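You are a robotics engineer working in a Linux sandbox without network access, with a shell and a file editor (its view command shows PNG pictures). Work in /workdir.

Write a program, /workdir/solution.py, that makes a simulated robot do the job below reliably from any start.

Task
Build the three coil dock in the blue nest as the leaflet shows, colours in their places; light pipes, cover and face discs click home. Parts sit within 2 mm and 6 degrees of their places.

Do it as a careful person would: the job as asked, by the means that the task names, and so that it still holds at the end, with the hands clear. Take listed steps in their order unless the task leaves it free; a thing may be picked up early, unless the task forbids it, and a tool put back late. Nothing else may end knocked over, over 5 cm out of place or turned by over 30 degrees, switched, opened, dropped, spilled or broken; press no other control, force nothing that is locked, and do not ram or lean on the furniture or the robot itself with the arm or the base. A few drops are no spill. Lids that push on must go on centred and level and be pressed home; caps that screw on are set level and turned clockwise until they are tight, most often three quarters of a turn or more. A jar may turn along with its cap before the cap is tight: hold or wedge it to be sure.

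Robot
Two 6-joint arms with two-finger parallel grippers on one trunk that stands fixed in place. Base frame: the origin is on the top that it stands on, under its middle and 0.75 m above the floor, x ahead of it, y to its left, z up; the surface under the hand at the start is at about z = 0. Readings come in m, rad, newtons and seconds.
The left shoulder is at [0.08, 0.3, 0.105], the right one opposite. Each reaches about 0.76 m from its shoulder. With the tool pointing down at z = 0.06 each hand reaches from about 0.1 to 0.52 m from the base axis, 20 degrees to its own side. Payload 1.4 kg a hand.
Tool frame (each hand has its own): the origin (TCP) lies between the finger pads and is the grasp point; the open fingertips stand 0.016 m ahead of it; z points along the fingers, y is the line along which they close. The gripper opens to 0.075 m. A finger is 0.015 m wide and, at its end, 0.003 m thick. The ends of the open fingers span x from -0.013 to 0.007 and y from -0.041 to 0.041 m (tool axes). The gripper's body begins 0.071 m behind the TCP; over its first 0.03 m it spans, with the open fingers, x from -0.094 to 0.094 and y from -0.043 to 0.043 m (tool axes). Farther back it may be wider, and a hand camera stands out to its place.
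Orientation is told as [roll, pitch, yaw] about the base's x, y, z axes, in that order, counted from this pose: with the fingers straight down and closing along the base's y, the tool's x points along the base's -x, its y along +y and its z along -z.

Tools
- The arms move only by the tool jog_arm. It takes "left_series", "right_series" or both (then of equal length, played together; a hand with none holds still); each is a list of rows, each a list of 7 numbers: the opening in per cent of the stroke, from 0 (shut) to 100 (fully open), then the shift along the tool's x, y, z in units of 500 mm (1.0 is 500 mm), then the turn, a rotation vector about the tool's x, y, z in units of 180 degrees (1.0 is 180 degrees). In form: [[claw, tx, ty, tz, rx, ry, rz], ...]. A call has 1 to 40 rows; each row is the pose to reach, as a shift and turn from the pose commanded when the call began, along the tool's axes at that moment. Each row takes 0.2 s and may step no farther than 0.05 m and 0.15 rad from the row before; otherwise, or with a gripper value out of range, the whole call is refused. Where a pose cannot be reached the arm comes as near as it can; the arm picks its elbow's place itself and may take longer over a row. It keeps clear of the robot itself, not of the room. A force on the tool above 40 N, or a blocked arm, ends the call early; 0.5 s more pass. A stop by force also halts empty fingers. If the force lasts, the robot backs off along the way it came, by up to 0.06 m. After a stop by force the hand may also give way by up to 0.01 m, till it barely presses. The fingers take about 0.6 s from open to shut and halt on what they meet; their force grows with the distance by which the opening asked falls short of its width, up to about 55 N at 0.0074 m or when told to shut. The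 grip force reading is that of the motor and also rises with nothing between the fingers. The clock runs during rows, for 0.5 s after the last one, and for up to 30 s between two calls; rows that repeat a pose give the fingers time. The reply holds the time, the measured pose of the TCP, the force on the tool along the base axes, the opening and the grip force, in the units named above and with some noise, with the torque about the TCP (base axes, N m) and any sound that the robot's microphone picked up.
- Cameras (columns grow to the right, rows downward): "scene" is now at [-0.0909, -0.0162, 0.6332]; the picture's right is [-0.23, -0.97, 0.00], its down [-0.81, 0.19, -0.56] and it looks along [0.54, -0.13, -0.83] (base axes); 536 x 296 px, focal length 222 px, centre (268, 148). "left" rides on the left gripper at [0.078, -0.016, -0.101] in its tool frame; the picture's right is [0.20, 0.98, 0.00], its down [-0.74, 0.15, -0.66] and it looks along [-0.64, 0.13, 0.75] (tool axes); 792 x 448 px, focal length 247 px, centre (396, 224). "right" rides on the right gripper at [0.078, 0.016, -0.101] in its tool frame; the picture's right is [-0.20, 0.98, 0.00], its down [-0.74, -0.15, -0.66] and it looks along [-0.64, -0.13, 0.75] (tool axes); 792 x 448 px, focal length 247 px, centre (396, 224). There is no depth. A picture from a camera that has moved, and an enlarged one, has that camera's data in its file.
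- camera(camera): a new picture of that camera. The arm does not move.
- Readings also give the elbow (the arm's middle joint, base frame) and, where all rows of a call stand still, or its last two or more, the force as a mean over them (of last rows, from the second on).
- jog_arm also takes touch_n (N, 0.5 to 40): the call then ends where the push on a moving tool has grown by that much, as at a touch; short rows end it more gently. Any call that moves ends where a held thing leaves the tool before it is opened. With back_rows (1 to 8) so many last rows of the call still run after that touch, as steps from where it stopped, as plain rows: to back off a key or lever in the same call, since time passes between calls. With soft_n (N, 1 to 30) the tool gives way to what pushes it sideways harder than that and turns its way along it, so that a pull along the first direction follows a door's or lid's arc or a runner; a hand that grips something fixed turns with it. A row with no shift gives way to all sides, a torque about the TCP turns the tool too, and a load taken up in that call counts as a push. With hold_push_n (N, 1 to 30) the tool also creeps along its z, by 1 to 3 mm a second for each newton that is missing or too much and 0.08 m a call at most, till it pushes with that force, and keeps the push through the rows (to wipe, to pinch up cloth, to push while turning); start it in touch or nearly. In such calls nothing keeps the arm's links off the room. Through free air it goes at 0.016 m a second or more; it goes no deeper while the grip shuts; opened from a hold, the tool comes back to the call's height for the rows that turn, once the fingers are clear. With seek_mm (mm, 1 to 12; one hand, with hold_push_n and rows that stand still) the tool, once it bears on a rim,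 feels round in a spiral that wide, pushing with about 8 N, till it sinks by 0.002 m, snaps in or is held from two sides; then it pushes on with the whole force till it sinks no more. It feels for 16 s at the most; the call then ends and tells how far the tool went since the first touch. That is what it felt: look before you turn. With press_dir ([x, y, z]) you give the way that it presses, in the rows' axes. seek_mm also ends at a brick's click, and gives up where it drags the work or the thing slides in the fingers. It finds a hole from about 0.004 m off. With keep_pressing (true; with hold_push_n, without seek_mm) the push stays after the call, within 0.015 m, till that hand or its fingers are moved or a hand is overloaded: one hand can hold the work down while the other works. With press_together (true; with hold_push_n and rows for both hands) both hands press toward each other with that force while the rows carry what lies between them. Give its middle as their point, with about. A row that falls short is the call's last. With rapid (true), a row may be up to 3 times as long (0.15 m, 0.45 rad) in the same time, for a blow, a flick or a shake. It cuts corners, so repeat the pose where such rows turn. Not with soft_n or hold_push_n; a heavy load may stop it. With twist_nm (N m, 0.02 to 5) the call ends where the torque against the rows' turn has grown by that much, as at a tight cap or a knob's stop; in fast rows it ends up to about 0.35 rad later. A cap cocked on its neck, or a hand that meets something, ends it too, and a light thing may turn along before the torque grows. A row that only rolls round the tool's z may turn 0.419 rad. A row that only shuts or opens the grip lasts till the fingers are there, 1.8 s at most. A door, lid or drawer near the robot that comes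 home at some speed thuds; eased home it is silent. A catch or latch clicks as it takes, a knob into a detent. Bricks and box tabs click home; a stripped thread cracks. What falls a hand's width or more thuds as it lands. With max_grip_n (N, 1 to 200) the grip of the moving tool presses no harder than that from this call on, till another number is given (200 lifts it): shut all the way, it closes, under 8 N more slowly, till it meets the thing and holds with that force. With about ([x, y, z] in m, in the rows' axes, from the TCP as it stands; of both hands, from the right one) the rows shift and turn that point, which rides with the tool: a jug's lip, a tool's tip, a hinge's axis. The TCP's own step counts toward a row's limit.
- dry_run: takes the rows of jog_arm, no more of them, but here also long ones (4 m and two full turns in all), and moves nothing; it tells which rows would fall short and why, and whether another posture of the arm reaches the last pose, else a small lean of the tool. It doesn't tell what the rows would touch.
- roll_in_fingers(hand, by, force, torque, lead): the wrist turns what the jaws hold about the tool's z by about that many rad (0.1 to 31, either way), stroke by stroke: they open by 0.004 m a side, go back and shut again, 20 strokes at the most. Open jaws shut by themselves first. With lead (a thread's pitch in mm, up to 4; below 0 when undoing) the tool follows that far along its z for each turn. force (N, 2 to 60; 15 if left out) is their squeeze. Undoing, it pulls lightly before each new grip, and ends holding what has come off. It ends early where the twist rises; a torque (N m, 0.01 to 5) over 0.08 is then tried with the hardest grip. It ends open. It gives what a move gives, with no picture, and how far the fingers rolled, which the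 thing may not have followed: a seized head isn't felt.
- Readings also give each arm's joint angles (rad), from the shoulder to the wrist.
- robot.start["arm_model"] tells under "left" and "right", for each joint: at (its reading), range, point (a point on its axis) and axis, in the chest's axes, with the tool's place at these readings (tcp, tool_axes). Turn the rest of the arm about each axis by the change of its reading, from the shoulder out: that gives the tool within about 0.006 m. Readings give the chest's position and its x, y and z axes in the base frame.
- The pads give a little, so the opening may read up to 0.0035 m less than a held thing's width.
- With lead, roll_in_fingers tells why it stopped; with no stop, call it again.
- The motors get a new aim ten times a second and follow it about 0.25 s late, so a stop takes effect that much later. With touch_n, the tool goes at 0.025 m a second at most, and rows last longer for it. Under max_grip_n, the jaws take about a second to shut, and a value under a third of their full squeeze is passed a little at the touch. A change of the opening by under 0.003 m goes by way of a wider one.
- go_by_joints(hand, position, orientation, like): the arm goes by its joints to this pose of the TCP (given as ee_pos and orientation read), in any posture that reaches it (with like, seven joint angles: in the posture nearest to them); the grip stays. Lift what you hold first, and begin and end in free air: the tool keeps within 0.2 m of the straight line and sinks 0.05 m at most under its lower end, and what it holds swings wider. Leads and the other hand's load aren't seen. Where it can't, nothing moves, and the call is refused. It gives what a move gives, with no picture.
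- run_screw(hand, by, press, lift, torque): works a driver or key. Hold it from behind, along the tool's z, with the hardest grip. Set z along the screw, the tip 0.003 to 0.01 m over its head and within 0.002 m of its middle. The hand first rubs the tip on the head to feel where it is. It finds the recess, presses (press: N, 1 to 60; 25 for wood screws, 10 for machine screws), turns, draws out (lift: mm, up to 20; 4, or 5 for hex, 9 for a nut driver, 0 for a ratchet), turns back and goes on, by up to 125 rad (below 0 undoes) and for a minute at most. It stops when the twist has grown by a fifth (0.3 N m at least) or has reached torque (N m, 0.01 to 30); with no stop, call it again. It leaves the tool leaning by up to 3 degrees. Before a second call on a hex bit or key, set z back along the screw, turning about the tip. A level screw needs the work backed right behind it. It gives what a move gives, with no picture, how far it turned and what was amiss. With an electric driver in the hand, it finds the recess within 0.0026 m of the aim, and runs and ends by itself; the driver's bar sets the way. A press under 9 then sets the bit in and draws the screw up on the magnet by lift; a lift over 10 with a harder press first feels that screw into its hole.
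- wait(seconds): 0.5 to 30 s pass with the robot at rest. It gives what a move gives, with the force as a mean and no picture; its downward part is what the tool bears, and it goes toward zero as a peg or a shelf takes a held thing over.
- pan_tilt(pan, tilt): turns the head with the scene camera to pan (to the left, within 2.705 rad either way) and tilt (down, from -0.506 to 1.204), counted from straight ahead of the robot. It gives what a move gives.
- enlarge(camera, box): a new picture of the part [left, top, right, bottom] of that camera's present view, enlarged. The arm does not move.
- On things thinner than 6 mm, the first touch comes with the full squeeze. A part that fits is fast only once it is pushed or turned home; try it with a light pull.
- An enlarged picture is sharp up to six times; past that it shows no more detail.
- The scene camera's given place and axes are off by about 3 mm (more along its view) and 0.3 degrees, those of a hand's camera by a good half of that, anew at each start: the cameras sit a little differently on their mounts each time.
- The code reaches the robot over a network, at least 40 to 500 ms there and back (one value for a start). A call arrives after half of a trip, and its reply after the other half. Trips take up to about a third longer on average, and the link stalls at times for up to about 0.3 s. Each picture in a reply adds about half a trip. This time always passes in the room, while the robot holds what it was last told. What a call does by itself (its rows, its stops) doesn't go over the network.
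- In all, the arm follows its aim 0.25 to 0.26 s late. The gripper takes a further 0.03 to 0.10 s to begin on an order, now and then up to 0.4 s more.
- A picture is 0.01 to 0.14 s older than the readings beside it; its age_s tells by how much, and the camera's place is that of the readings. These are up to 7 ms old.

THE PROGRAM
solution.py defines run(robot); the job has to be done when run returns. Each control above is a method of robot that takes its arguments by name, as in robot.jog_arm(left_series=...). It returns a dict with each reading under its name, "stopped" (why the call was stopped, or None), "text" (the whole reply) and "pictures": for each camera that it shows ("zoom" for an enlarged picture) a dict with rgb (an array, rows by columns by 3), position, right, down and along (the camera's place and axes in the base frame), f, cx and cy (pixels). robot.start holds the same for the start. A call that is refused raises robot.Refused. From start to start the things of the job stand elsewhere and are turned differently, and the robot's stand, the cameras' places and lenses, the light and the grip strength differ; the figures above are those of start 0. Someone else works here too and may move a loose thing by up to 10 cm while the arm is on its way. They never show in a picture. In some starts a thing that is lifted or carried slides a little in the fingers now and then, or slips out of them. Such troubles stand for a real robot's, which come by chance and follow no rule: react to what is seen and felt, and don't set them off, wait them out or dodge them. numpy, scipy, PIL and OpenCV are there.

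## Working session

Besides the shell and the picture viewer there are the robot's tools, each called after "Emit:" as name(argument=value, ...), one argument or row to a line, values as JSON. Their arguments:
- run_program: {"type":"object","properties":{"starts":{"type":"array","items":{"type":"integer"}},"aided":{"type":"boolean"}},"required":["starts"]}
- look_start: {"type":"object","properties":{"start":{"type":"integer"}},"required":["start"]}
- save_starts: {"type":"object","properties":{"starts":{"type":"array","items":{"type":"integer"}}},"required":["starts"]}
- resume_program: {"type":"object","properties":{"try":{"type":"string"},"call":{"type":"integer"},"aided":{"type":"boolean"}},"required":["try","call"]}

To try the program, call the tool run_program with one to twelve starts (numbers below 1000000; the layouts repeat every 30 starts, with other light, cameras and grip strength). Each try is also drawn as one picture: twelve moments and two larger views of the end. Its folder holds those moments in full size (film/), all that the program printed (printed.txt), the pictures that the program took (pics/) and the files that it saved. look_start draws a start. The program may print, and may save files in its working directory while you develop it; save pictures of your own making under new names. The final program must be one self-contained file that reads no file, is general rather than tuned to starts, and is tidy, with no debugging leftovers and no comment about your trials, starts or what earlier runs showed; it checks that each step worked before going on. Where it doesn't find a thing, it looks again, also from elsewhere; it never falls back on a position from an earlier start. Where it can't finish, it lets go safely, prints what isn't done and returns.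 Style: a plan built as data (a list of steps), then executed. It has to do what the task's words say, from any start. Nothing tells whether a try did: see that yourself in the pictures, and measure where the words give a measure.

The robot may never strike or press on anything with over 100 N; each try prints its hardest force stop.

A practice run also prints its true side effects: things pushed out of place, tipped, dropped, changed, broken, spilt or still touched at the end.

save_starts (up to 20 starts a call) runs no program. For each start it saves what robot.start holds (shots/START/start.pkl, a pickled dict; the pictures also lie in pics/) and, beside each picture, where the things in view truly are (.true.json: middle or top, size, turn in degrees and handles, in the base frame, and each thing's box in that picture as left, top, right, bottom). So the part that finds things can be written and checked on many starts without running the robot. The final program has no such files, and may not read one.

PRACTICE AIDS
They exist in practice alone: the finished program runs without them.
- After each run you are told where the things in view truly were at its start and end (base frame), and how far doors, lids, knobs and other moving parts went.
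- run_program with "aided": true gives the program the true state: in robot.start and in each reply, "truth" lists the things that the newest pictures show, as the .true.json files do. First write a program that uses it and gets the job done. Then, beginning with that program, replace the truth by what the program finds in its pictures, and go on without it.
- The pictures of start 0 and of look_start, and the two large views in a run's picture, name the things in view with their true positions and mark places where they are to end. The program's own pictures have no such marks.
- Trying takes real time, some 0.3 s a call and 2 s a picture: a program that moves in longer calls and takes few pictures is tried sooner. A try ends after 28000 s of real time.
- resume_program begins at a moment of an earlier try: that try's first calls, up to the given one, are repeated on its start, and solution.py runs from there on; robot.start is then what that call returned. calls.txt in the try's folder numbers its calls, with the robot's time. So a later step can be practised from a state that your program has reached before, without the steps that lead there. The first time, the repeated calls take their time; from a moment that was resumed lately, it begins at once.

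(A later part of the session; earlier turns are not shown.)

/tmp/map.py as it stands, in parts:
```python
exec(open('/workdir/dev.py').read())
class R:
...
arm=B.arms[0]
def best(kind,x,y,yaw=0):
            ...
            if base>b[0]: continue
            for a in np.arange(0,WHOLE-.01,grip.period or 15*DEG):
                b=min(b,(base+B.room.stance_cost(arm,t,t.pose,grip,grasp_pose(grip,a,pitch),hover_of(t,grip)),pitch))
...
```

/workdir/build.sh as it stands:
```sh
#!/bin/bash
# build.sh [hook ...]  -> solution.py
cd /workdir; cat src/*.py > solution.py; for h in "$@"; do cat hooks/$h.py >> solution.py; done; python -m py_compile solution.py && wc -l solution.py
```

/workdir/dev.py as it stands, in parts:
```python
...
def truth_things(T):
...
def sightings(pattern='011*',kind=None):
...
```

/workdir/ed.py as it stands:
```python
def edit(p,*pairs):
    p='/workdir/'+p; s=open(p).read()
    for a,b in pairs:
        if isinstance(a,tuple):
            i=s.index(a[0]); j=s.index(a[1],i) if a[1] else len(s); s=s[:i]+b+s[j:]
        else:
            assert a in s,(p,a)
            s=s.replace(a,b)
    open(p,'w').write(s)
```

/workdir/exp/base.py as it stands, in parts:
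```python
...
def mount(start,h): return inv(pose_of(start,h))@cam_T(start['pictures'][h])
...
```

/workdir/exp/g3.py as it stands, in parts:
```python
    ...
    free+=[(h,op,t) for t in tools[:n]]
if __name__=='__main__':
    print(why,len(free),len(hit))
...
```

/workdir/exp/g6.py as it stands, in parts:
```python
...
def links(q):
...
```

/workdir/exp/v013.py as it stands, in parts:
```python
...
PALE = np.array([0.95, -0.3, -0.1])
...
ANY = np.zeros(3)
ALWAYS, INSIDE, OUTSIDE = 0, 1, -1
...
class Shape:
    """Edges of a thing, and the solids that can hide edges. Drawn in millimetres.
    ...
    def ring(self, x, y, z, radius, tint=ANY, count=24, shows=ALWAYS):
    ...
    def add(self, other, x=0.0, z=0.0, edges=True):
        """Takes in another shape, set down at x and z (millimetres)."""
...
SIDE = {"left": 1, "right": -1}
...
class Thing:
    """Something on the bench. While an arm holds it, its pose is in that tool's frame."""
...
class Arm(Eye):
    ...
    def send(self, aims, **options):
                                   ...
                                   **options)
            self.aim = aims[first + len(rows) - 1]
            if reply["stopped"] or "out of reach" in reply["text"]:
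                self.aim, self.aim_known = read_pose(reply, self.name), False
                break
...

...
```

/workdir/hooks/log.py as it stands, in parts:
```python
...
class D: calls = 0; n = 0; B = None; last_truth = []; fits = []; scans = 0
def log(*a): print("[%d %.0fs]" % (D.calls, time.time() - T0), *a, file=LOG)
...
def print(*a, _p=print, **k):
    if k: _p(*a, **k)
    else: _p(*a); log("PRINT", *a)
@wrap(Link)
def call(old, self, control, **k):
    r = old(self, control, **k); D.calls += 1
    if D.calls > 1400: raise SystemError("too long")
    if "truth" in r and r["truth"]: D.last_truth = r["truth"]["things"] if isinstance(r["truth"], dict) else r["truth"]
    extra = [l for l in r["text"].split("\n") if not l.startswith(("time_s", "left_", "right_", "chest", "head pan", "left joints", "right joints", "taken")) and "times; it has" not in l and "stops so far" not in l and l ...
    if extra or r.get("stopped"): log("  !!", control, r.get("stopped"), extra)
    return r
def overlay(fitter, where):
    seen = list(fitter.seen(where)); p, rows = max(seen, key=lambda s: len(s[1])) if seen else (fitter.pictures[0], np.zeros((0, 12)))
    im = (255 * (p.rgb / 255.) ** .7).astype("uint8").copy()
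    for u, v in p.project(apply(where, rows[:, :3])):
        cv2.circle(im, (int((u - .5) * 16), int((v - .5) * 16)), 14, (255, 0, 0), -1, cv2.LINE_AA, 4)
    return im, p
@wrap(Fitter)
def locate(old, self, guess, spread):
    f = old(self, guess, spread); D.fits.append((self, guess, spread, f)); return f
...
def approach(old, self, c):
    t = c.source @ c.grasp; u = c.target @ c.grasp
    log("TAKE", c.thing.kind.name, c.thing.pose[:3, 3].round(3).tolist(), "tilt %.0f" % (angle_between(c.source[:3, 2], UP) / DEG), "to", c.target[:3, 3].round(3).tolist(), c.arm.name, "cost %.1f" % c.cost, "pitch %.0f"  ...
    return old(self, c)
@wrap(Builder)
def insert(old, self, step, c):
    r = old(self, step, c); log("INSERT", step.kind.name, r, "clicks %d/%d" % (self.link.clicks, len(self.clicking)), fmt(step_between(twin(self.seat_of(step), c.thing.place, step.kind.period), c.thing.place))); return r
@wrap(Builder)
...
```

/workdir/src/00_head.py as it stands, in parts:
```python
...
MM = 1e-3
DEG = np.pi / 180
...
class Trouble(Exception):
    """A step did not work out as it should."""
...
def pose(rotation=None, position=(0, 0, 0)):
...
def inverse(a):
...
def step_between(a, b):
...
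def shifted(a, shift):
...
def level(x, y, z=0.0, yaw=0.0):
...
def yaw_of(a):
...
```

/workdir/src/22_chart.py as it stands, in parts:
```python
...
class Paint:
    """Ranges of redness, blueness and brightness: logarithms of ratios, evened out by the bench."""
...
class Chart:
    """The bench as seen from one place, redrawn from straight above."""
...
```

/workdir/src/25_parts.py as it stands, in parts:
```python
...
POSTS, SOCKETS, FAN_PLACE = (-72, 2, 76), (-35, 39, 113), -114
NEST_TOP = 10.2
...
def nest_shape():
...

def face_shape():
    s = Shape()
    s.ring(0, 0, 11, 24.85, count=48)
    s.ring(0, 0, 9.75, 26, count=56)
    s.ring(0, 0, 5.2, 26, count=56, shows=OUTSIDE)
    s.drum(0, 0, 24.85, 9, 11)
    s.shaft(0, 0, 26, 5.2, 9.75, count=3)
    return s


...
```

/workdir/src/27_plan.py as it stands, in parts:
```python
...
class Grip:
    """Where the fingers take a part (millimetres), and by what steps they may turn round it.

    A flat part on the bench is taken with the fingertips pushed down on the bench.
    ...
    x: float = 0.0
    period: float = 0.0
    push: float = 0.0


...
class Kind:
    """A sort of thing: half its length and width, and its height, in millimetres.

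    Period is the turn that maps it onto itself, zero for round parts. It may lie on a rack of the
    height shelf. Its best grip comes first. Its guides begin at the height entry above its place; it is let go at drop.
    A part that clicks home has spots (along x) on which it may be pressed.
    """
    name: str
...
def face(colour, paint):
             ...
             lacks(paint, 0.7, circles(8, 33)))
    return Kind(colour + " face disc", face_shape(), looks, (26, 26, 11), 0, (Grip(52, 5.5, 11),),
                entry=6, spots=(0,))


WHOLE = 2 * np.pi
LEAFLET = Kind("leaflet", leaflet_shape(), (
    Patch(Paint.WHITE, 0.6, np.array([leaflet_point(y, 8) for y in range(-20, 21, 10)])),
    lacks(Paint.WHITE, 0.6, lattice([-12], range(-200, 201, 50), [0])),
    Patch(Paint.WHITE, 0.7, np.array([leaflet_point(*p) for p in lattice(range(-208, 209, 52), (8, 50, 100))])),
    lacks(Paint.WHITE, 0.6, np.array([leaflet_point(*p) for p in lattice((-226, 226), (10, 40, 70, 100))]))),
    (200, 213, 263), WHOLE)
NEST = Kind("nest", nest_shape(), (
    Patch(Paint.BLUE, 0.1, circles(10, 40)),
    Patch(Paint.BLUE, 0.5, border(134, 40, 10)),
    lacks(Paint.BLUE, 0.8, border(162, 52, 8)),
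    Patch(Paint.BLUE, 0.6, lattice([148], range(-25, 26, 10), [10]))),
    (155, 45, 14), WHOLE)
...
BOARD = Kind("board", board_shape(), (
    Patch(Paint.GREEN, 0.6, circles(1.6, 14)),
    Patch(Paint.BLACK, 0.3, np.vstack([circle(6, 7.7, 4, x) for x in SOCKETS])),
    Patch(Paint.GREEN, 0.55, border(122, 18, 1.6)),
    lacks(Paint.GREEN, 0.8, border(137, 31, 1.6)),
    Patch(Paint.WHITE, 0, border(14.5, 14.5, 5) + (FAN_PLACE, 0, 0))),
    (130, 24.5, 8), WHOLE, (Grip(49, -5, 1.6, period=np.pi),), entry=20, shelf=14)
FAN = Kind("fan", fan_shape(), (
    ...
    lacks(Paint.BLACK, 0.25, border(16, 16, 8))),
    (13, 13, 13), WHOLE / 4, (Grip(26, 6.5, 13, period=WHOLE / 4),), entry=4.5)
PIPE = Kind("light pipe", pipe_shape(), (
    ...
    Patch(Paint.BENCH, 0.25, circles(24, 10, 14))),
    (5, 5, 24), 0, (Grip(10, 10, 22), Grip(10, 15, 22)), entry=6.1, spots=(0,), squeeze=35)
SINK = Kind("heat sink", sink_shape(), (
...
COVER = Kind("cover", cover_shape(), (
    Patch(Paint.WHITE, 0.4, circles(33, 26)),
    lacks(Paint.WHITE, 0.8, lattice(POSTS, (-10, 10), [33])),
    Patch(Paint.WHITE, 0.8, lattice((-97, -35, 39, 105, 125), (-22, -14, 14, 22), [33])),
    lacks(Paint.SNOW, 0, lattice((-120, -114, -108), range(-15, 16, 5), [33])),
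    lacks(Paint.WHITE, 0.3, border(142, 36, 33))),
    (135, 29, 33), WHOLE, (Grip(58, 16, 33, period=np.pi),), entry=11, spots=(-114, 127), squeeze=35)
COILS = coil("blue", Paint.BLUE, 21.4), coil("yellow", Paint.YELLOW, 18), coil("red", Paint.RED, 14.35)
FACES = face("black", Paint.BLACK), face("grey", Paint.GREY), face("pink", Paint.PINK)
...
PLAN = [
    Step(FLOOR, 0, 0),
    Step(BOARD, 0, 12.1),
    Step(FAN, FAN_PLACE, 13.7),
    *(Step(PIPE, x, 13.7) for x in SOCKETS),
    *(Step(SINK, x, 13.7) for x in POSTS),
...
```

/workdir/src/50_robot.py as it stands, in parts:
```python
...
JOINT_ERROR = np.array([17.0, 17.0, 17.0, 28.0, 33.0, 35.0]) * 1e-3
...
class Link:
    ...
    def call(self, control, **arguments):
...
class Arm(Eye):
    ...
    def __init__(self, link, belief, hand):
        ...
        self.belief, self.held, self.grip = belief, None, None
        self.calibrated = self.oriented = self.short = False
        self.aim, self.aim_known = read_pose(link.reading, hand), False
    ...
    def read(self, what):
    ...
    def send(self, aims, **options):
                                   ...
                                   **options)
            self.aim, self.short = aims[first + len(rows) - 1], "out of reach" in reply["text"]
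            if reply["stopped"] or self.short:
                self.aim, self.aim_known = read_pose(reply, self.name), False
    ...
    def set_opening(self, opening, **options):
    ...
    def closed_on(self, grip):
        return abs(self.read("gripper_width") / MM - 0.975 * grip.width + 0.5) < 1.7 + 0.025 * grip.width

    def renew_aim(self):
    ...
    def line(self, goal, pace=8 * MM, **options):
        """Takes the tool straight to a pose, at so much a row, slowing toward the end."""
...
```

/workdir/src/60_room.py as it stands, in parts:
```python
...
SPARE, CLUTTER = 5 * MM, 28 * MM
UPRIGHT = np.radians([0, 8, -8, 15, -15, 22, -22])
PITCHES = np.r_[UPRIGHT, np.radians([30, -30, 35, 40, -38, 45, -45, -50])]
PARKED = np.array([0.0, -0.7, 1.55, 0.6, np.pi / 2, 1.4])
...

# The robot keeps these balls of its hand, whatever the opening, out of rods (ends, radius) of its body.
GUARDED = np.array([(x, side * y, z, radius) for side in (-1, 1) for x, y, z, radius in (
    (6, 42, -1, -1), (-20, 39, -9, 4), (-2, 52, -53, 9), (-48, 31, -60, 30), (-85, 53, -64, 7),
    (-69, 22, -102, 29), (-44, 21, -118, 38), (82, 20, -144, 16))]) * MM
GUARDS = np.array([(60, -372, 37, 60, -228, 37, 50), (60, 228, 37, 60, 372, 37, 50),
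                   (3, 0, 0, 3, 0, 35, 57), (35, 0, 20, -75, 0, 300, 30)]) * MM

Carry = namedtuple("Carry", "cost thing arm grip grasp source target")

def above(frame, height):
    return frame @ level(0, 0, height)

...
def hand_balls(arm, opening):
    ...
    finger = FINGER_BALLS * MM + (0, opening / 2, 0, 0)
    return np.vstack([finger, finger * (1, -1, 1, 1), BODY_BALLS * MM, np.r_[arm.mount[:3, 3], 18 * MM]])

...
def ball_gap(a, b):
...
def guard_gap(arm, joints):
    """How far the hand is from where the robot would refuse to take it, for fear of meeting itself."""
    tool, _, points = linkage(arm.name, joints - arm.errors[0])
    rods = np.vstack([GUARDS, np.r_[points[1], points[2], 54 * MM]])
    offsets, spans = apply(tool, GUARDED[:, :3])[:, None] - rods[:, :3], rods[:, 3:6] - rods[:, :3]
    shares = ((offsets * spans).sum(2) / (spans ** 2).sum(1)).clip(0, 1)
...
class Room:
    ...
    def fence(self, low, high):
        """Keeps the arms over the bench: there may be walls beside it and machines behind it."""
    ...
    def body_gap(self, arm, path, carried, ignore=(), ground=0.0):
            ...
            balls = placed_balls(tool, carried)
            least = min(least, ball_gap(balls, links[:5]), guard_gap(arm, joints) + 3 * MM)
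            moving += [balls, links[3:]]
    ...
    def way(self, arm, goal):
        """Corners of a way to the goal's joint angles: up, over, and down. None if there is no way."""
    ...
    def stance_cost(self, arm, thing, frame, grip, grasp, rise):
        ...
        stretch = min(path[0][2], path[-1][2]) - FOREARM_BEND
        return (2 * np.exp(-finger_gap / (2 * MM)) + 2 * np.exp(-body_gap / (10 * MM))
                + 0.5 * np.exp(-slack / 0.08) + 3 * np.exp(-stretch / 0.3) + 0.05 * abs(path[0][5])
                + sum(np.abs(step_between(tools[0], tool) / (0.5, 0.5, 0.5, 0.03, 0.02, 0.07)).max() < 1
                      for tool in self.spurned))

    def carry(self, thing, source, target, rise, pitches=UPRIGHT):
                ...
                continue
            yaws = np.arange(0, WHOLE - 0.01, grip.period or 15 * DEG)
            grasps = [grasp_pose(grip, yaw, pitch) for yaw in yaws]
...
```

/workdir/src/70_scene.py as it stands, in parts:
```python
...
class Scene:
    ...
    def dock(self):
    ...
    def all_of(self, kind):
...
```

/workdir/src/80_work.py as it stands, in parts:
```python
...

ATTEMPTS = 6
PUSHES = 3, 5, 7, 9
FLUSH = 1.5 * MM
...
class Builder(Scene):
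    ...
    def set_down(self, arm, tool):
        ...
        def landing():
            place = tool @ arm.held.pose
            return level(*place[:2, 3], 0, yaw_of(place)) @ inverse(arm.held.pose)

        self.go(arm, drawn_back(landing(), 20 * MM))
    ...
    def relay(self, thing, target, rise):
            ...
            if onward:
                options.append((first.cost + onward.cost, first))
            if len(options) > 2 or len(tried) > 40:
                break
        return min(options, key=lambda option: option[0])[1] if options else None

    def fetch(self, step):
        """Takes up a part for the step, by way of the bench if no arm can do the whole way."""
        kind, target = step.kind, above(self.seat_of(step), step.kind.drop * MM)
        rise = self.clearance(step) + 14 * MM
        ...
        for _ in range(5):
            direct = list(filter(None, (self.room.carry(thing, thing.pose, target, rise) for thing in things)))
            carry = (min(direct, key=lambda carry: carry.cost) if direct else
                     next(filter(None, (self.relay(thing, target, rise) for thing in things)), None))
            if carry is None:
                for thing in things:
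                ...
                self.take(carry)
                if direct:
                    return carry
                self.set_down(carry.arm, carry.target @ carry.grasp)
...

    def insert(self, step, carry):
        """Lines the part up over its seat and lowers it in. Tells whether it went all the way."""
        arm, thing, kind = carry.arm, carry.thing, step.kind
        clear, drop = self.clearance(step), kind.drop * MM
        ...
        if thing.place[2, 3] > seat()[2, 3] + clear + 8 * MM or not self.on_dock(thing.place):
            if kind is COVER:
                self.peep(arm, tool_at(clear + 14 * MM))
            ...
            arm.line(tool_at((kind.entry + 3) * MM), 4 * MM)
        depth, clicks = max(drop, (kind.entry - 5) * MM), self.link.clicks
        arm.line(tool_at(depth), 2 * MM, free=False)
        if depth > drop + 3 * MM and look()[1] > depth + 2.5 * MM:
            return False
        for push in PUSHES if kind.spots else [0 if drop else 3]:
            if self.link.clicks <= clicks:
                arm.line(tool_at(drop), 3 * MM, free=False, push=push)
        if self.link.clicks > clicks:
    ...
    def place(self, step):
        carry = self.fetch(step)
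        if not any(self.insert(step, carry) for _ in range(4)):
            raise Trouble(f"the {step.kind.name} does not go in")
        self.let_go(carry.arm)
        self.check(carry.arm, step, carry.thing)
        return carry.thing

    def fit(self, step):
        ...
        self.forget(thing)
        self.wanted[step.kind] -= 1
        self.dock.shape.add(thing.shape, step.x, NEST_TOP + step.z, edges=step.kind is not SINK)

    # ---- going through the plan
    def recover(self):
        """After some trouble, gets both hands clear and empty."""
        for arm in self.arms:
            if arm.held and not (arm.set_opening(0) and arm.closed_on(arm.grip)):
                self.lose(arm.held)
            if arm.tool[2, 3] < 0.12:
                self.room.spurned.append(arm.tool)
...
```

```bash
cd /workdir && cp -r src exp/src_023 && cat > /tmp/e1.py <<'E'
import sys; sys.path.insert(0,'/workdir')
from ed import edit
edit('src/25_parts.py',
('''def face_shape():
    s = Shape()
    s.ring(0, 0, 11, 24.85, count=48)
    s.ring(0, 0, 9.75, 26, count=56)
    s.ring(0, 0, 5.2, 26, count=56, shows=OUTSIDE)
''','''def face_shape(black):
    """A black disc shows only its outline, which must be told from the edge of its shadow."""
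    s, shows = Shape(), INSIDE if black else ALWAYS
    s.ring(0, 0, 11, 24.85, ANY, 48, shows)
    s.ring(0, 0, 9.75, 26, ANY, 56, shows)
    s.ring(0, 0, 5.2, 26, PALE if black else ANY, 56, OUTSIDE)
'''))
edit('src/27_plan.py',
('''    """Where the fingers take a part (millimetres), and by what steps they may turn round it.
''','''    """Where the fingers take a part (millimetres), and at what yaws: any, or else those given.
'''),
('''    period: float = 0.0
    push: float = 0.0
''','''    yaws: tuple = tuple(range(0, 360, 15))
    push: float = 0.0
'''),
('''    return Kind(colour + " face disc", face_shape(), looks, (26, 26, 11), 0, (Grip(52, 5.5, 11),),
                entry=6, spots=(0,))
''','''    return Kind(colour + " face disc", face_shape(paint is Paint.BLACK), looks, (26, 26, 11), 0,
                (Grip(52, 4.7, 8),), entry=6, spots=(0,))
'''),
('''WHOLE = 2 * np.pi
''','''WHOLE = 2 * np.pi
ACROSS, ALONG = (0, 180), (90, 270)
'''),
('(Grip(49, -5, 1.6, period=np.pi),), entry=20, shelf=14)','(Grip(49, -5, 1.6, yaws=ACROSS), Grip(14.4, 3.2, 7.7, x=-35)),\n    entry=20, shelf=14)'),
('(Grip(26, 6.5, 13, period=WHOLE / 4),), entry=4.5)','(Grip(26, 6.5, 13, yaws=ACROSS + ALONG),), entry=4.5, squeeze=35)'),
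('Grip(10, 15, 22)','Grip(10, 16, 22)'),
('(Grip(58, 16, 33, period=np.pi),), entry=11, spots=(-114, 127), squeeze=35)','(Grip(58, 16, 33, yaws=ACROSS), *(Grip(32, 25, 33, x, ALONG) for x in SOCKETS[:2])),\n    entry=11, spots=(-114, 127), squeeze=35)'),
('''    height shelf. Its best grip comes first. Its guides begin at the height entry above its place; it is let go at drop.
    A part that clicks home has spots (along x) on which it may be pressed.
''','''    height shelf. Its best grip comes first. Its guides begin at the height entry above its place;
    it is let go at drop. A part that clicks home has spots (along x) on which it may be pressed.
'''))
edit('src/50_robot.py',
('''        return abs(self.read("gripper_width") / MM - 0.975 * grip.width + 0.5) < 1.7 + 0.025 * grip.width
''','''        off = self.read("gripper_width") / MM - 0.975 * grip.width + 0.5
        return abs(off) < 1.7 + 0.025 * grip.width and "left the tool" not in self.link.reading["text"]
'''))
edit('src/60_room.py',
('45, -45, -50])]','45, -45, -50, -55])]'),
('''# The robot keeps these balls of its hand, whatever the opening, out of rods (ends, radius) of its body.
''','''# The robot keeps these balls of its left hand, whatever the opening, out of rods (ends, radius) round
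# its own base, the other arm and the mast. For the right hand the rods are mirrored.
'''),
('''GUARDS = np.array([(60, -372, 37, 60, -228, 37, 50), (60, 228, 37, 60, 372, 37, 50),
                   (3, 0, 0, 3, 0, 35, 57), (35, 0, 20, -75, 0, 300, 30)]) * MM
''','''GUARDS = np.array([(60, 228, 37, 60, 372, 37, 50), (60, -228, 37, 60, -372, 37, 72),
                   (80, -300, 105, -90, -300, 307, 76), (3, 0, 0, 3, 0, 35, 57),
                   (35, 0, 20, -75, 0, 300, 30)]) * MM
'''),
('''    rods = np.vstack([GUARDS, np.r_[points[1], points[2], 54 * MM]])
''','''    rods = np.vstack([GUARDS * SIDE[arm.name] ** np.array([0, 1, 0, 0, 1, 0, 0]),
                      np.r_[points[1], points[2], 54 * MM]])
'''),
('np.r_[arm.mount[:3, 3], 18 * MM]','np.r_[arm.mount[:3, 3], 15 * MM]'),
('ball_gap(balls, links[:5]), guard_gap(arm, joints) + 3 * MM)','ball_gap(balls, links[:5]) + 4 * MM, guard_gap(arm, joints) + 4 * MM)'),
('''        return (2 * np.exp(-finger_gap / (2 * MM)) + 2 * np.exp(-body_gap / (10 * MM))
                + 0.5 * np.exp(-slack / 0.08) + 3 * np.exp(-stretch / 0.3) + 0.05 * abs(path[0][5])
                + sum(np.abs(step_between(tools[0], tool) / (0.5, 0.5, 0.5, 0.03, 0.02, 0.07)).max() < 1
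                      for tool in self.spurned))
''','''        spurns = sum(np.abs(step_between(tools[0], tool) / (0.5, 0.5, 0.5, 0.03, 0.02, 0.07)).max() < 1
                     for tool in self.spurned)
        return (2 * np.exp(-finger_gap / (2 * MM)) + 2 * np.exp(-body_gap / (10 * MM)) + 2 * spurns ** 2
                + 0.5 * np.exp(-slack / 0.08) + 3 * np.exp(-stretch / 0.3) + 0.05 * abs(path[0][5]))
'''),
('yaws = np.arange(0, WHOLE - 0.01, grip.period or 15 * DEG)','yaws = np.radians(grip.yaws)'),
('''def above(frame, height):
''','''def cheapest(carries):
    return min(filter(None, carries), key=lambda carry: carry.cost, default=None)


def above(frame, height):
'''))
edit('src/80_work.py',
('''ATTEMPTS = 6
''','''ATTEMPTS = 8
HANDY = 6
'''),
('''            return level(*place[:2, 3], 0, yaw_of(place)) @ inverse(arm.held.pose)
''','''            return level(*place[:2, 3], max(0, -arm.grip.tips) * MM, yaw_of(place)) @ inverse(arm.held.pose)
'''),
('''                options.append((first.cost + onward.cost, first))
''','''                options.append(first._replace(cost=first.cost + onward.cost + 2))
'''),
('''        return min(options, key=lambda option: option[0])[1] if options else None
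''','''        return cheapest(options)
'''),
('''by way of the bench if no arm can do the whole way."""''','''by way of the bench if no arm does the whole way handily."""'''),
('''            direct = list(filter(None, (self.room.carry(thing, thing.pose, target, rise) for thing in things)))
            carry = (min(direct, key=lambda carry: carry.cost) if direct else
                     next(filter(None, (self.relay(thing, target, rise) for thing in things)), None))
''','''            carry = cheapest(self.room.carry(thing, thing.pose, target, rise) for thing in things)
            for thing in things:
                if carry is None or carry.cost > HANDY:
                    carry = cheapest([carry, self.relay(thing, target, rise)])
'''),
('''                if direct:
                    return carry''','''                if self.on_dock(carry.target):
                    return carry'''),
('''    def insert(self, step, carry):
        """Lines the part up over its seat and lowers it in. Tells whether it went all the way."""
''','''    def insert(self, step, carry, nudge):
        """Lines the part up over its seat and lowers it in, with a nudge. Tells whether it is home."""
'''),
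('if kind is COVER:','if kind in (BOARD, COVER):'),
('''        depth, clicks = max(drop, (kind.entry - 5) * MM), self.link.clicks
        arm.line(tool_at(depth), 2 * MM, free=False)
        if depth > drop + 3 * MM and look()[1] > depth + 2.5 * MM:
''','''        depth, clicks = max(drop, min(kind.entry - 5, 0.55 * kind.entry) * MM), self.link.clicks
        arm.line(shifted(tool_at(depth), nudge), 2 * MM, free=False)
        if depth > drop + 3 * MM and look()[1] > (depth + kind.entry * MM) / 2:
'''),
('arm.line(tool_at(drop), 3 * MM, free=False, push=push)','arm.line(shifted(tool_at(drop), nudge), 3 * MM, free=False, push=push)'),
('''        carry = self.fetch(step)
        if not any(self.insert(step, carry) for _ in range(4)):
            raise Trouble(f"the {step.kind.name} does not go in")
        self.let_go(carry.arm)
        self.check(carry.arm, step, carry.thing)
        return carry.thing
''','''        """Brings a part and seats it. If it catches, it is nudged toward its seat the next time."""
        carry, nudge = self.fetch(step), np.zeros(3)
        for _ in range(4):
            if self.insert(step, carry, nudge):
                self.let_go(carry.arm)
                self.check(carry.arm, step, carry.thing)
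                return carry.thing
            lack = (self.seat_of(step) - carry.thing.place)[:3, 3] * (1, 1, 0)
            nudge = np.clip(nudge + 0.6 * lack, -1.5 * MM, 1.5 * MM)
        raise Trouble(f"the {step.kind.name} does not go in")
'''),
('''        self.wanted[step.kind] -= 1
''','''        self.wanted[step.kind] -= 1
        self.room.spurned.clear()
'''),
('''            if arm.held and not (arm.set_opening(0) and arm.closed_on(arm.grip)):
                self.lose(arm.held)
''','''            if arm.held and not arm.closed_on(arm.grip):
                self.lose(arm.held)
                arm.set_opening(arm.grip.width * MM + SPARE)
'''))
edit('hooks/log.py',
('def insert(old, self, step, c):\n    r = old(self, step, c); log("INSERT", step.kind.name, r,','def insert(old, self, step, c, nudge):\n    r = old(self, step, c, nudge); log("INSERT", step.kind.name, r, np.round(nudge[:2] / MM, 1) if nudge.any() else "",'),
('''    else: _p(*a); log("PRINT", *a)
''','''    else:
        _p(*a); log("PRINT", *a)
        if D.B is not None and str(a[0]).startswith("Trouble"): dump_state()
class SP(pickle.Pickler):
    def persistent_id(self, o):
        if o is D.B.link.robot: return ("robot", "")
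        if isinstance(o, Kind): return ("kind", o.name)
        if isinstance(o, Shape):
            for k in D.B.wanted:
                if o is k.shape: return ("shape", k.name)
        if isinstance(o, type) and globals().get(o.__name__) is o and o.__module__ == Kind.__module__: return ("cls", o.__name__)
        if isinstance(o, np.ndarray) and o.ndim == 3 and o.size > 1e5: return ("robot", "")
def dump_state():
    try:
        with open("state%d.pkl" % D.calls, "wb") as f: SP(f).dump(D.B)
    except Exception as e: log("dump failed", repr(e))
'''),
('"cost %.1f" % c.cost,','"grip %d" % c.thing.kind.grips.index(c.grip), "cost %.1f" % c.cost,'),
('np.arcsin(-c.grasp[2, 0])','np.arcsin(-c.grasp[2, 0])'))
open('dev.py','a').write('''def state(name,call):
    kinds={k.name:k for k in [NEST,LEAFLET]+[s.kind for s in PLAN]}
    class U(pickle.Unpickler):
        def persistent_load(self,p): return None if p[0]=='robot' else kinds[p[1]] if p[0]=='kind' else kinds[p[1]].shape if p[0]=='shape' else globals()[p[1]]
    return U(open('/workdir/runs/%s/state%d.pkl'%(name.replace('_','_start'),call),'rb')).load()
''')
E
python /tmp/e1.py && ./build.sh log && grep -n "period" src/60_room.py src/80_work.py | cut -c1-140; sed -i 's/for a in np.arange(0,WHOLE-.01,grip.period or 15\*DEG)/for a in np.radians(grip.yaws)/' /tmp/map.py; cat /tmp/s2.py | head -40
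```

```text
2302 solution.py
src/60_room.py:259:                cost, period = base + takes[i] + puts[j], thing.kind.period
src/60_room.py:260:                alike = not period or abs(wrapped(yaws[j] - yaws[i], period)) < 0.01
src/80_work.py:16:    step = step_between(twin(seat, place, kind.period), place)
src/80_work.py:56:        off = step_between(carry.source, twin(thing.pose, carry.source, kind.period))
src/80_work.py:64:            return drawn_back(twin(thing.pose, carry.source, kind.period) @ carry.grasp, height)
src/80_work.py:121:            frames = [spot @ level(0, 0, 0, yaw) for yaw in np.arange(0, WHOLE, thing.kind.period or 15 * DEG)]
src/80_work.py:200:            return twin(self.seat_of(step), carry.target @ carry.grasp @ thing.pose, kind.period)
src/80_work.py:277:        thing.pose = twin(self.seat_of(step), thing.pose, kind.period)
exec(open('/workdir/dev.py').read())
class R:
    class Refused(Exception): pass
import resource
for name,S in surveys():
    if len(sys.argv)>1 and name[-2:] not in sys.argv[1:]: continue
    R.start=pickle.load(open('/workdir/shots/%d/start.pkl'%(int(name[-2:])%30),'rb')); B=Scene(R); B.link.reading=S['reading']; T=truth_things(S['truth']); t0=time.time()
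    def match(k,w): return [i for i,(kk,ww,_) in enumerate(T) if kk is k and np.linalg.norm(ww[:2,3]-w[:2,3])<.025 and (not k.period or abs(wrapped(yaw_of(ww)-yaw_of(w),k.period))<.4)]
    for v in S['views']:
        pics=[unraw(t) for t in v['tiles']]; B.head.told=pics[0].pose; B.belief.loosen(B.head, spread_of(0.1 * DEG, 0.1 * DEG, 0.5 * MM, 0.5 * MM)); B.head.tiles=lambda p:pics; B.blinds=lambda e:[]; B.scan(B.head,None)
    E=[np.linalg.norm(t.pose[:2,3]-T[m[0]][1][:2,3])/MM for t in B.things for m in [match(t.kind,t.pose)] if m]
    print(name[-2:],'%.0fs'%(time.time()-t0),'miss',[k.name for k in B.missing().elements()],'unk',[(t.kind.name,t.pose[:2,3].round(2).tolist()) for t in B.things if not match(t.kind,t.pose) and t.kind is not LEAFLET and any(k is t.kind for k,_,_ in T)],'err %.1f %.1f'%(np.median(E),max(E)),
      'hints',[(round(float(m),2),k.name,p[:2].round(2).tolist()) for m,k,p in B.hints if B.missing()[k]])
print('peak MB',resource.getrusage(resource.RUSAGE_SELF).ru_maxrss/1024)
```

```bash
cd /workdir && cat > /tmp/e2.py <<'E'
import sys; sys.path.insert(0,'/workdir')
from ed import edit
edit('src/50_robot.py',
('''and "left the tool" not in self.link.reading["text"]''','''and not self.slipped'''),
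('self.calibrated = self.oriented = self.short = False','self.calibrated = self.oriented = self.short = self.slipped = False'),
('''            self.aim, self.short = aims[first + len(rows) - 1], "out of reach" in reply["text"]
''','''            self.aim = aims[first + len(rows) - 1]
            self.short, self.slipped = "out of reach" in reply["text"], "left the tool" in reply["text"]
'''))
edit('src/80_work.py',
('''        """After some trouble, gets both hands clear and empty."""
''','''        """After some trouble, gets both hands clear and empty."""
        self.link.call("wait", seconds=0.5)
'''),
('''            carry = cheapest(self.room.carry(thing, thing.pose, target, rise) for thing in things)
            for thing in things:
                if carry is None or carry.cost > HANDY:
                    carry = cheapest([carry, self.relay(thing, target, rise)])
            if carry is None:
''','''            if (carry := self.choose(things, target, rise)) is None:
'''),
('''    def fetch(self, step):
        """Takes up a part for the step, by way of the bench if no arm does the whole way handily."""
''','''    def choose(self, things, target, rise):
        """The best carry of one of the things: to the bench, if none to the target is handy."""
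        best = cheapest(self.room.carry(thing, thing.pose, target, rise) for thing in things)
        for thing in things:
            if best is None or best.cost > HANDY:
                best = cheapest([best, self.relay(thing, target, rise)])
        return best

    def fetch(self, step):
        """Takes up a part for the step, and gives the carry that brings it to its seat."""
'''))
E
python /tmp/e2.py && ./build.sh log; cat /tmp/m3.py | head -40; python - <<'E'
import json
T=json.load(open('/workdir/shots/19/pics/000_scene.true.json')) if __import__('os').path.exists('/workdir/shots/19/pics/000_scene.true.json') else None
import glob; print(glob.glob('/workdir/shots/19/*'),glob.glob('/workdir/shots/19/pics/*'))
E
```

```text
2308 solution.py
__name__='x'
exec(open('/tmp/map.py').read())
rng=np.random.default_rng(1)
for i in range(12):
    arm.errors[0]=JOINT_ERROR*rng.standard_normal(6)+[0,.014,0,0,0,0]
    print(np.round(arm.errors[0]/DEG,1),[('%.1f/%d'%(c,round(p/DEG))) for k,x,y in ((PIPE,.133,.336),(PIPE,.128,.338),(PIPE,.123,.339),(FAN,.131,.369),(FAN,.158,.271)) for c,p in [best(k,x,y)]],flush=True)
['/workdir/shots/19/start.pkl', '/workdir/shots/19/pics'] ['/workdir/shots/19/pics/000_scene.png', '/workdir/shots/19/pics/000_left.json', '/workdir/shots/19/pics/000_left.png', '/workdir/shots/19/pics/000_scene.json', '/workdir/shots/19/pics/000_scene.true.json', '/workdir/shots/19/pics/000_right.true.json', '/workdir/shots/19/pics/000_right.png', '/workdir/shots/19/pics/000_left.true.json', '/workdir/shots/19/pics/000_right.json']
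```

```bash
cd /workdir && cat > /tmp/p1.py <<'E'
exec(open('/workdir/dev.py').read())
import json
class R:
    class Refused(Exception): pass
def layout(n):
    T={}
    for f in glob.glob('/workdir/shots/%d/pics/*.true.json'%n):
        j=json.load(open(f)); 
        for t in (j['things'] if isinstance(j,dict) else j): T[(t['name'],*np.round(t['centre'][:2],2))]=t
    return list(T.values())
def build(n,seed=None):
    R.start=pickle.load(open('/workdir/shots/%d/start.pkl'%n,'rb')); B=Builder(R); L=layout(n); T=truth_things(L)
    if not any(k is NEST for k,_,_ in T): return None,L
    for k,w,_ in T: B.things.append(Thing(k,w))
    N=B.dock.pose[:3,3]; B.things.append(Thing(LEAFLET,level(N[0]+.22,N[1]+.02))); B.dock.shape=nest_shape()
    B.room.fence(np.array([-.06,N[1]-.6]),np.array([N[0]+.435,N[1]+.6]))
    X,Y=np.meshgrid(Chart.XS,Chart.YS,indexing='ij'); B.bare=(abs(Y-N[1])<.6)&~((abs(X-N[0]+.025)<.068)&(abs(Y-N[1]+.305)<.108))&~((abs(X-N[0])<.05)&(abs(Y-N[1]-.305)<.14))
    if seed is not None:
        rng=np.random.default_rng(seed)
        for a in B.arms: a.errors[0]+=JOINT_ERROR*rng.standard_normal(6)
    return B,L
if __name__=='__main__':
  for n in map(int,sys.argv[1:]):
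    B,L=build(n)
    if B is None: print(n,'no nest',len(L)); continue
    out=[]; t0=time.process_time()
    for step in PLAN:
        things=B.all_of(step.kind); target=above(B.seat_of(step),step.kind.drop*MM)
        if things:
            c=B.choose(things,target,B.clearance(step)+14*MM)
            th=c.thing if c else things[-1]
            if c is None or c.cost>(4 if B.on_dock(c.target) else 7): out.append('%s(%.2f,%.2f):'%(step.kind.name,*th.pose[:2,3])+('NONE' if c is None else '%s%.1f/g%d/%d'%('' if B.on_dock(c.target) else 'R',c.cost,step.kind.grips.index(c.grip),round(np.arcsin(-c.grasp[2,0])/DEG))))
            B.things.remove(th)
        else: out.append('-'+step.kind.name[:5])
        B.dock.shape.add(step.kind.shape,step.x,NEST_TOP+step.z)
    print(n,'%.0fs'%(time.process_time()-t0),*out,flush=True)
E
(python /tmp/p1.py $(seq 0 14) > /tmp/p1a.txt 2>&1 &); timeout 570 python /tmp/p1.py $(seq 15 29); cat /tmp/p1a.txt
```

```text
15 11s -light -light -pink 
16 11s -light -light -light cover(0.62,0.41):R10.8/g1/40
17 6s -light -grey  -pink 
18 7s -light -grey  -pink 
19 9s -light cover(0.50,0.69):R8.7/g1/30 -grey  -pink 
20 no nest 16
21 8s fan(0.16,-0.27):R8.9/g0/-38 -light -grey  -pink 
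22 8s -light -grey  -pink 
23 7s -light -light -pink 
24 10s -light -light -pink 
25 6s -light -light -red c pink face disc(0.51,-0.64):4.2/g0/-22
26 14s heat sink(0.14,-0.24):R10.3/g0/-38 cover(0.48,0.62):R8.2/g1/30 -black -grey  -pink 
27 7s -light -grey  -pink 
28 7s -black -grey  -pink 
29 7s -black -grey  -pink 
0 no nest 16
1 10s -light -light -pink 
2 7s fan(0.52,-0.35):4.4/g0/-22 -light -light -light
3 9s -black -grey  -pink 
4 9s -light -grey  -pink 
5 no nest 16
6 10s -black -grey  -pink 
7 8s fan(0.16,-0.22):4.0/g0/-22 -light -grey  -pink 
8 no nest 16
9 13s -light -light grey face disc(0.59,0.02):NONE -pink 
10 7s -fan -heat  -pink 
11 7s -black -grey  -pink 
12 9s -light -light -pink 
13 no nest 16
14 6s -light -grey  -pink 
```

```bash
cd /workdir && grep "things" runs/023_start129/log.txt | cut -c1-600; python - <<'E'
__name__='x'
exec(open('/tmp/p1.py').read())
d=[d for d in sightings('023_start129','leaflet')][-1]; W=d['camera']@d['pose']; print(W[:3,3],yaw_of(W)/DEG)
B,L=build(9); B.all_of(LEAFLET)[0].pose=W
for t in list(B.things):
    if t.kind not in (NEST,LEAFLET)+FACES: B.things.remove(t)
for s in PLAN[:-3]: B.dock.shape.add(s.kind.shape,s.x,NEST_TOP+s.z)
s=PLAN[-2]; th=B.all_of(s.kind); print(th[0].pose[:3,3]); c=B.choose(th,B.seat_of(s),.02); print(c and (c.cost,c.arm.name,c.target[:3,3],np.arcsin(-c.grasp[2,0])/DEG))
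E
```

```text
[71 235s]   things [('leaflet', 0.52, 0.31), ('nest', 0.3, 0.23), ('cover', 0.44, 0.52), ('floor', 0.16, 0.56), ('board', 0.31, 0.56), ('ferrite', 0.24, -0.08), ('ferrite', 0.24, -0.15), ('ferrite', 0.24, -0.0), ('fan', 0.17, -0.06), ('heat si', 0.09, -0.06), ('yellow ', 0.32, -0.15), ('heat si', 0.36, -0.23), ('grey fa', 0.59, 0.03), ('blue co', 0.32, -0.08), ('red coi', 0.32, -0.0), ('heat si', 0.2, 0.21), ('pink fa', 0.44, -0.28), ('black f', 0.46, 0.01), ('light p', 0.39, 0.03), ('light p', 0.19, 0.15), ('light p', 0.13, 0.34)]
[ 0.524  0.304 -0.001] -2.3615530768727684
[0.592 0.018 0.   ]
(np.float64(9.069448341445801), 'right', array([0.4 , 0.08, 0.  ]), np.float64(39.99999999999999))
```

Emit:
look_start(
  start=9,
)

```text
time_s: 0.0
left_ee_pos: [0.3995, 0.2969, 0.1206]
left_orientation: [-0.005, -0.007, 0.003]
left_ft_force: [-0.2, 0.5, -0.1]
left_torque: [-0.01, -0.01, -0.01]
left_gripper_width: 0.0752
left_finger_force: 0.0
left_joint angles: [0.005, 0.429, 0.0, 1.319, 1.386, 1.566, 0.009]
left_elbow: [0.1896, 0.2992, 0.3465]
right_ee_pos: [0.3974, -0.2975, 0.1314]
right_orientation: [0.005, 0.002, -0.004]
right_ft_force: [-0.3, -0.6, 0.5]
right_torque: [-0.03, -0.02, -0.01]
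right_gripper_width: 0.0748
right_finger_force: 0.1
right_joint angles: [0.003, 0.435, 0.0, 1.269, 1.44, 1.566, 0.009]
right_elbow: [0.19, -0.301, 0.3423]
chest position: [-0.0001, -0.0002, 0.105]
chest axes: [[1.0, 0.0, 0.0], [0.0, 1.0, 0.0], [0.0, 0.0, 1.0]]
head pan, tilt: [0.354, 1.14]
pictures: runs/024_start9/pics/000_scene.png, runs/024_start9/pics/000_right.png, runs/024_start9/pics/000_left.png
```

```bash
cd /workdir && (python /tmp/s2.py 30 31 32 33 34 35 > /tmp/s2a.txt 2>&1 &); python /tmp/s2.py 36 37 38 39 40 41 | cut -c1-260; sleep 15; cut -c1-260 /tmp/s2a.txt
```

```text
36 23s miss ['cover'] unk [] err 2.8 4.1 hints [(0.63, 'cover', [0.46, 0.5])]
37 19s miss [] unk [] err 4.3 9.8 hints []
38 23s miss [] unk [] err 2.4 4.6 hints []
39 23s miss ['light pipe'] unk [] err 1.6 4.4 hints [(0.66, 'light pipe', [0.36, 0.63]), (0.65, 'light pipe', [0.2, -0.0])]
40 20s miss ['fan'] unk [] err 1.7 3.1 hints []
41 22s miss [] unk [] err 2.1 5.2 hints []
peak MB 231.32421875
30 22s miss [] unk [] err 2.1 4.5 hints []
31 23s miss [] unk [] err 1.5 4.7 hints []
32 24s miss ['cover'] unk [] err 1.9 6.0 hints [(0.72, 'cover', [0.48, 0.41]), (0.68, 'cover', [0.49, 0.57])]
34 20s miss [] unk [] err 3.3 6.9 hints []
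35 22s miss [] unk [] err 3.2 6.2 hints []
peak MB 227.66796875
```

```bash
cd /workdir && cp solution.py exp/dev_025.py; cp /tmp/p1.py /tmp/s2.py /tmp/map.py exp/
```

```text
(no output)
```

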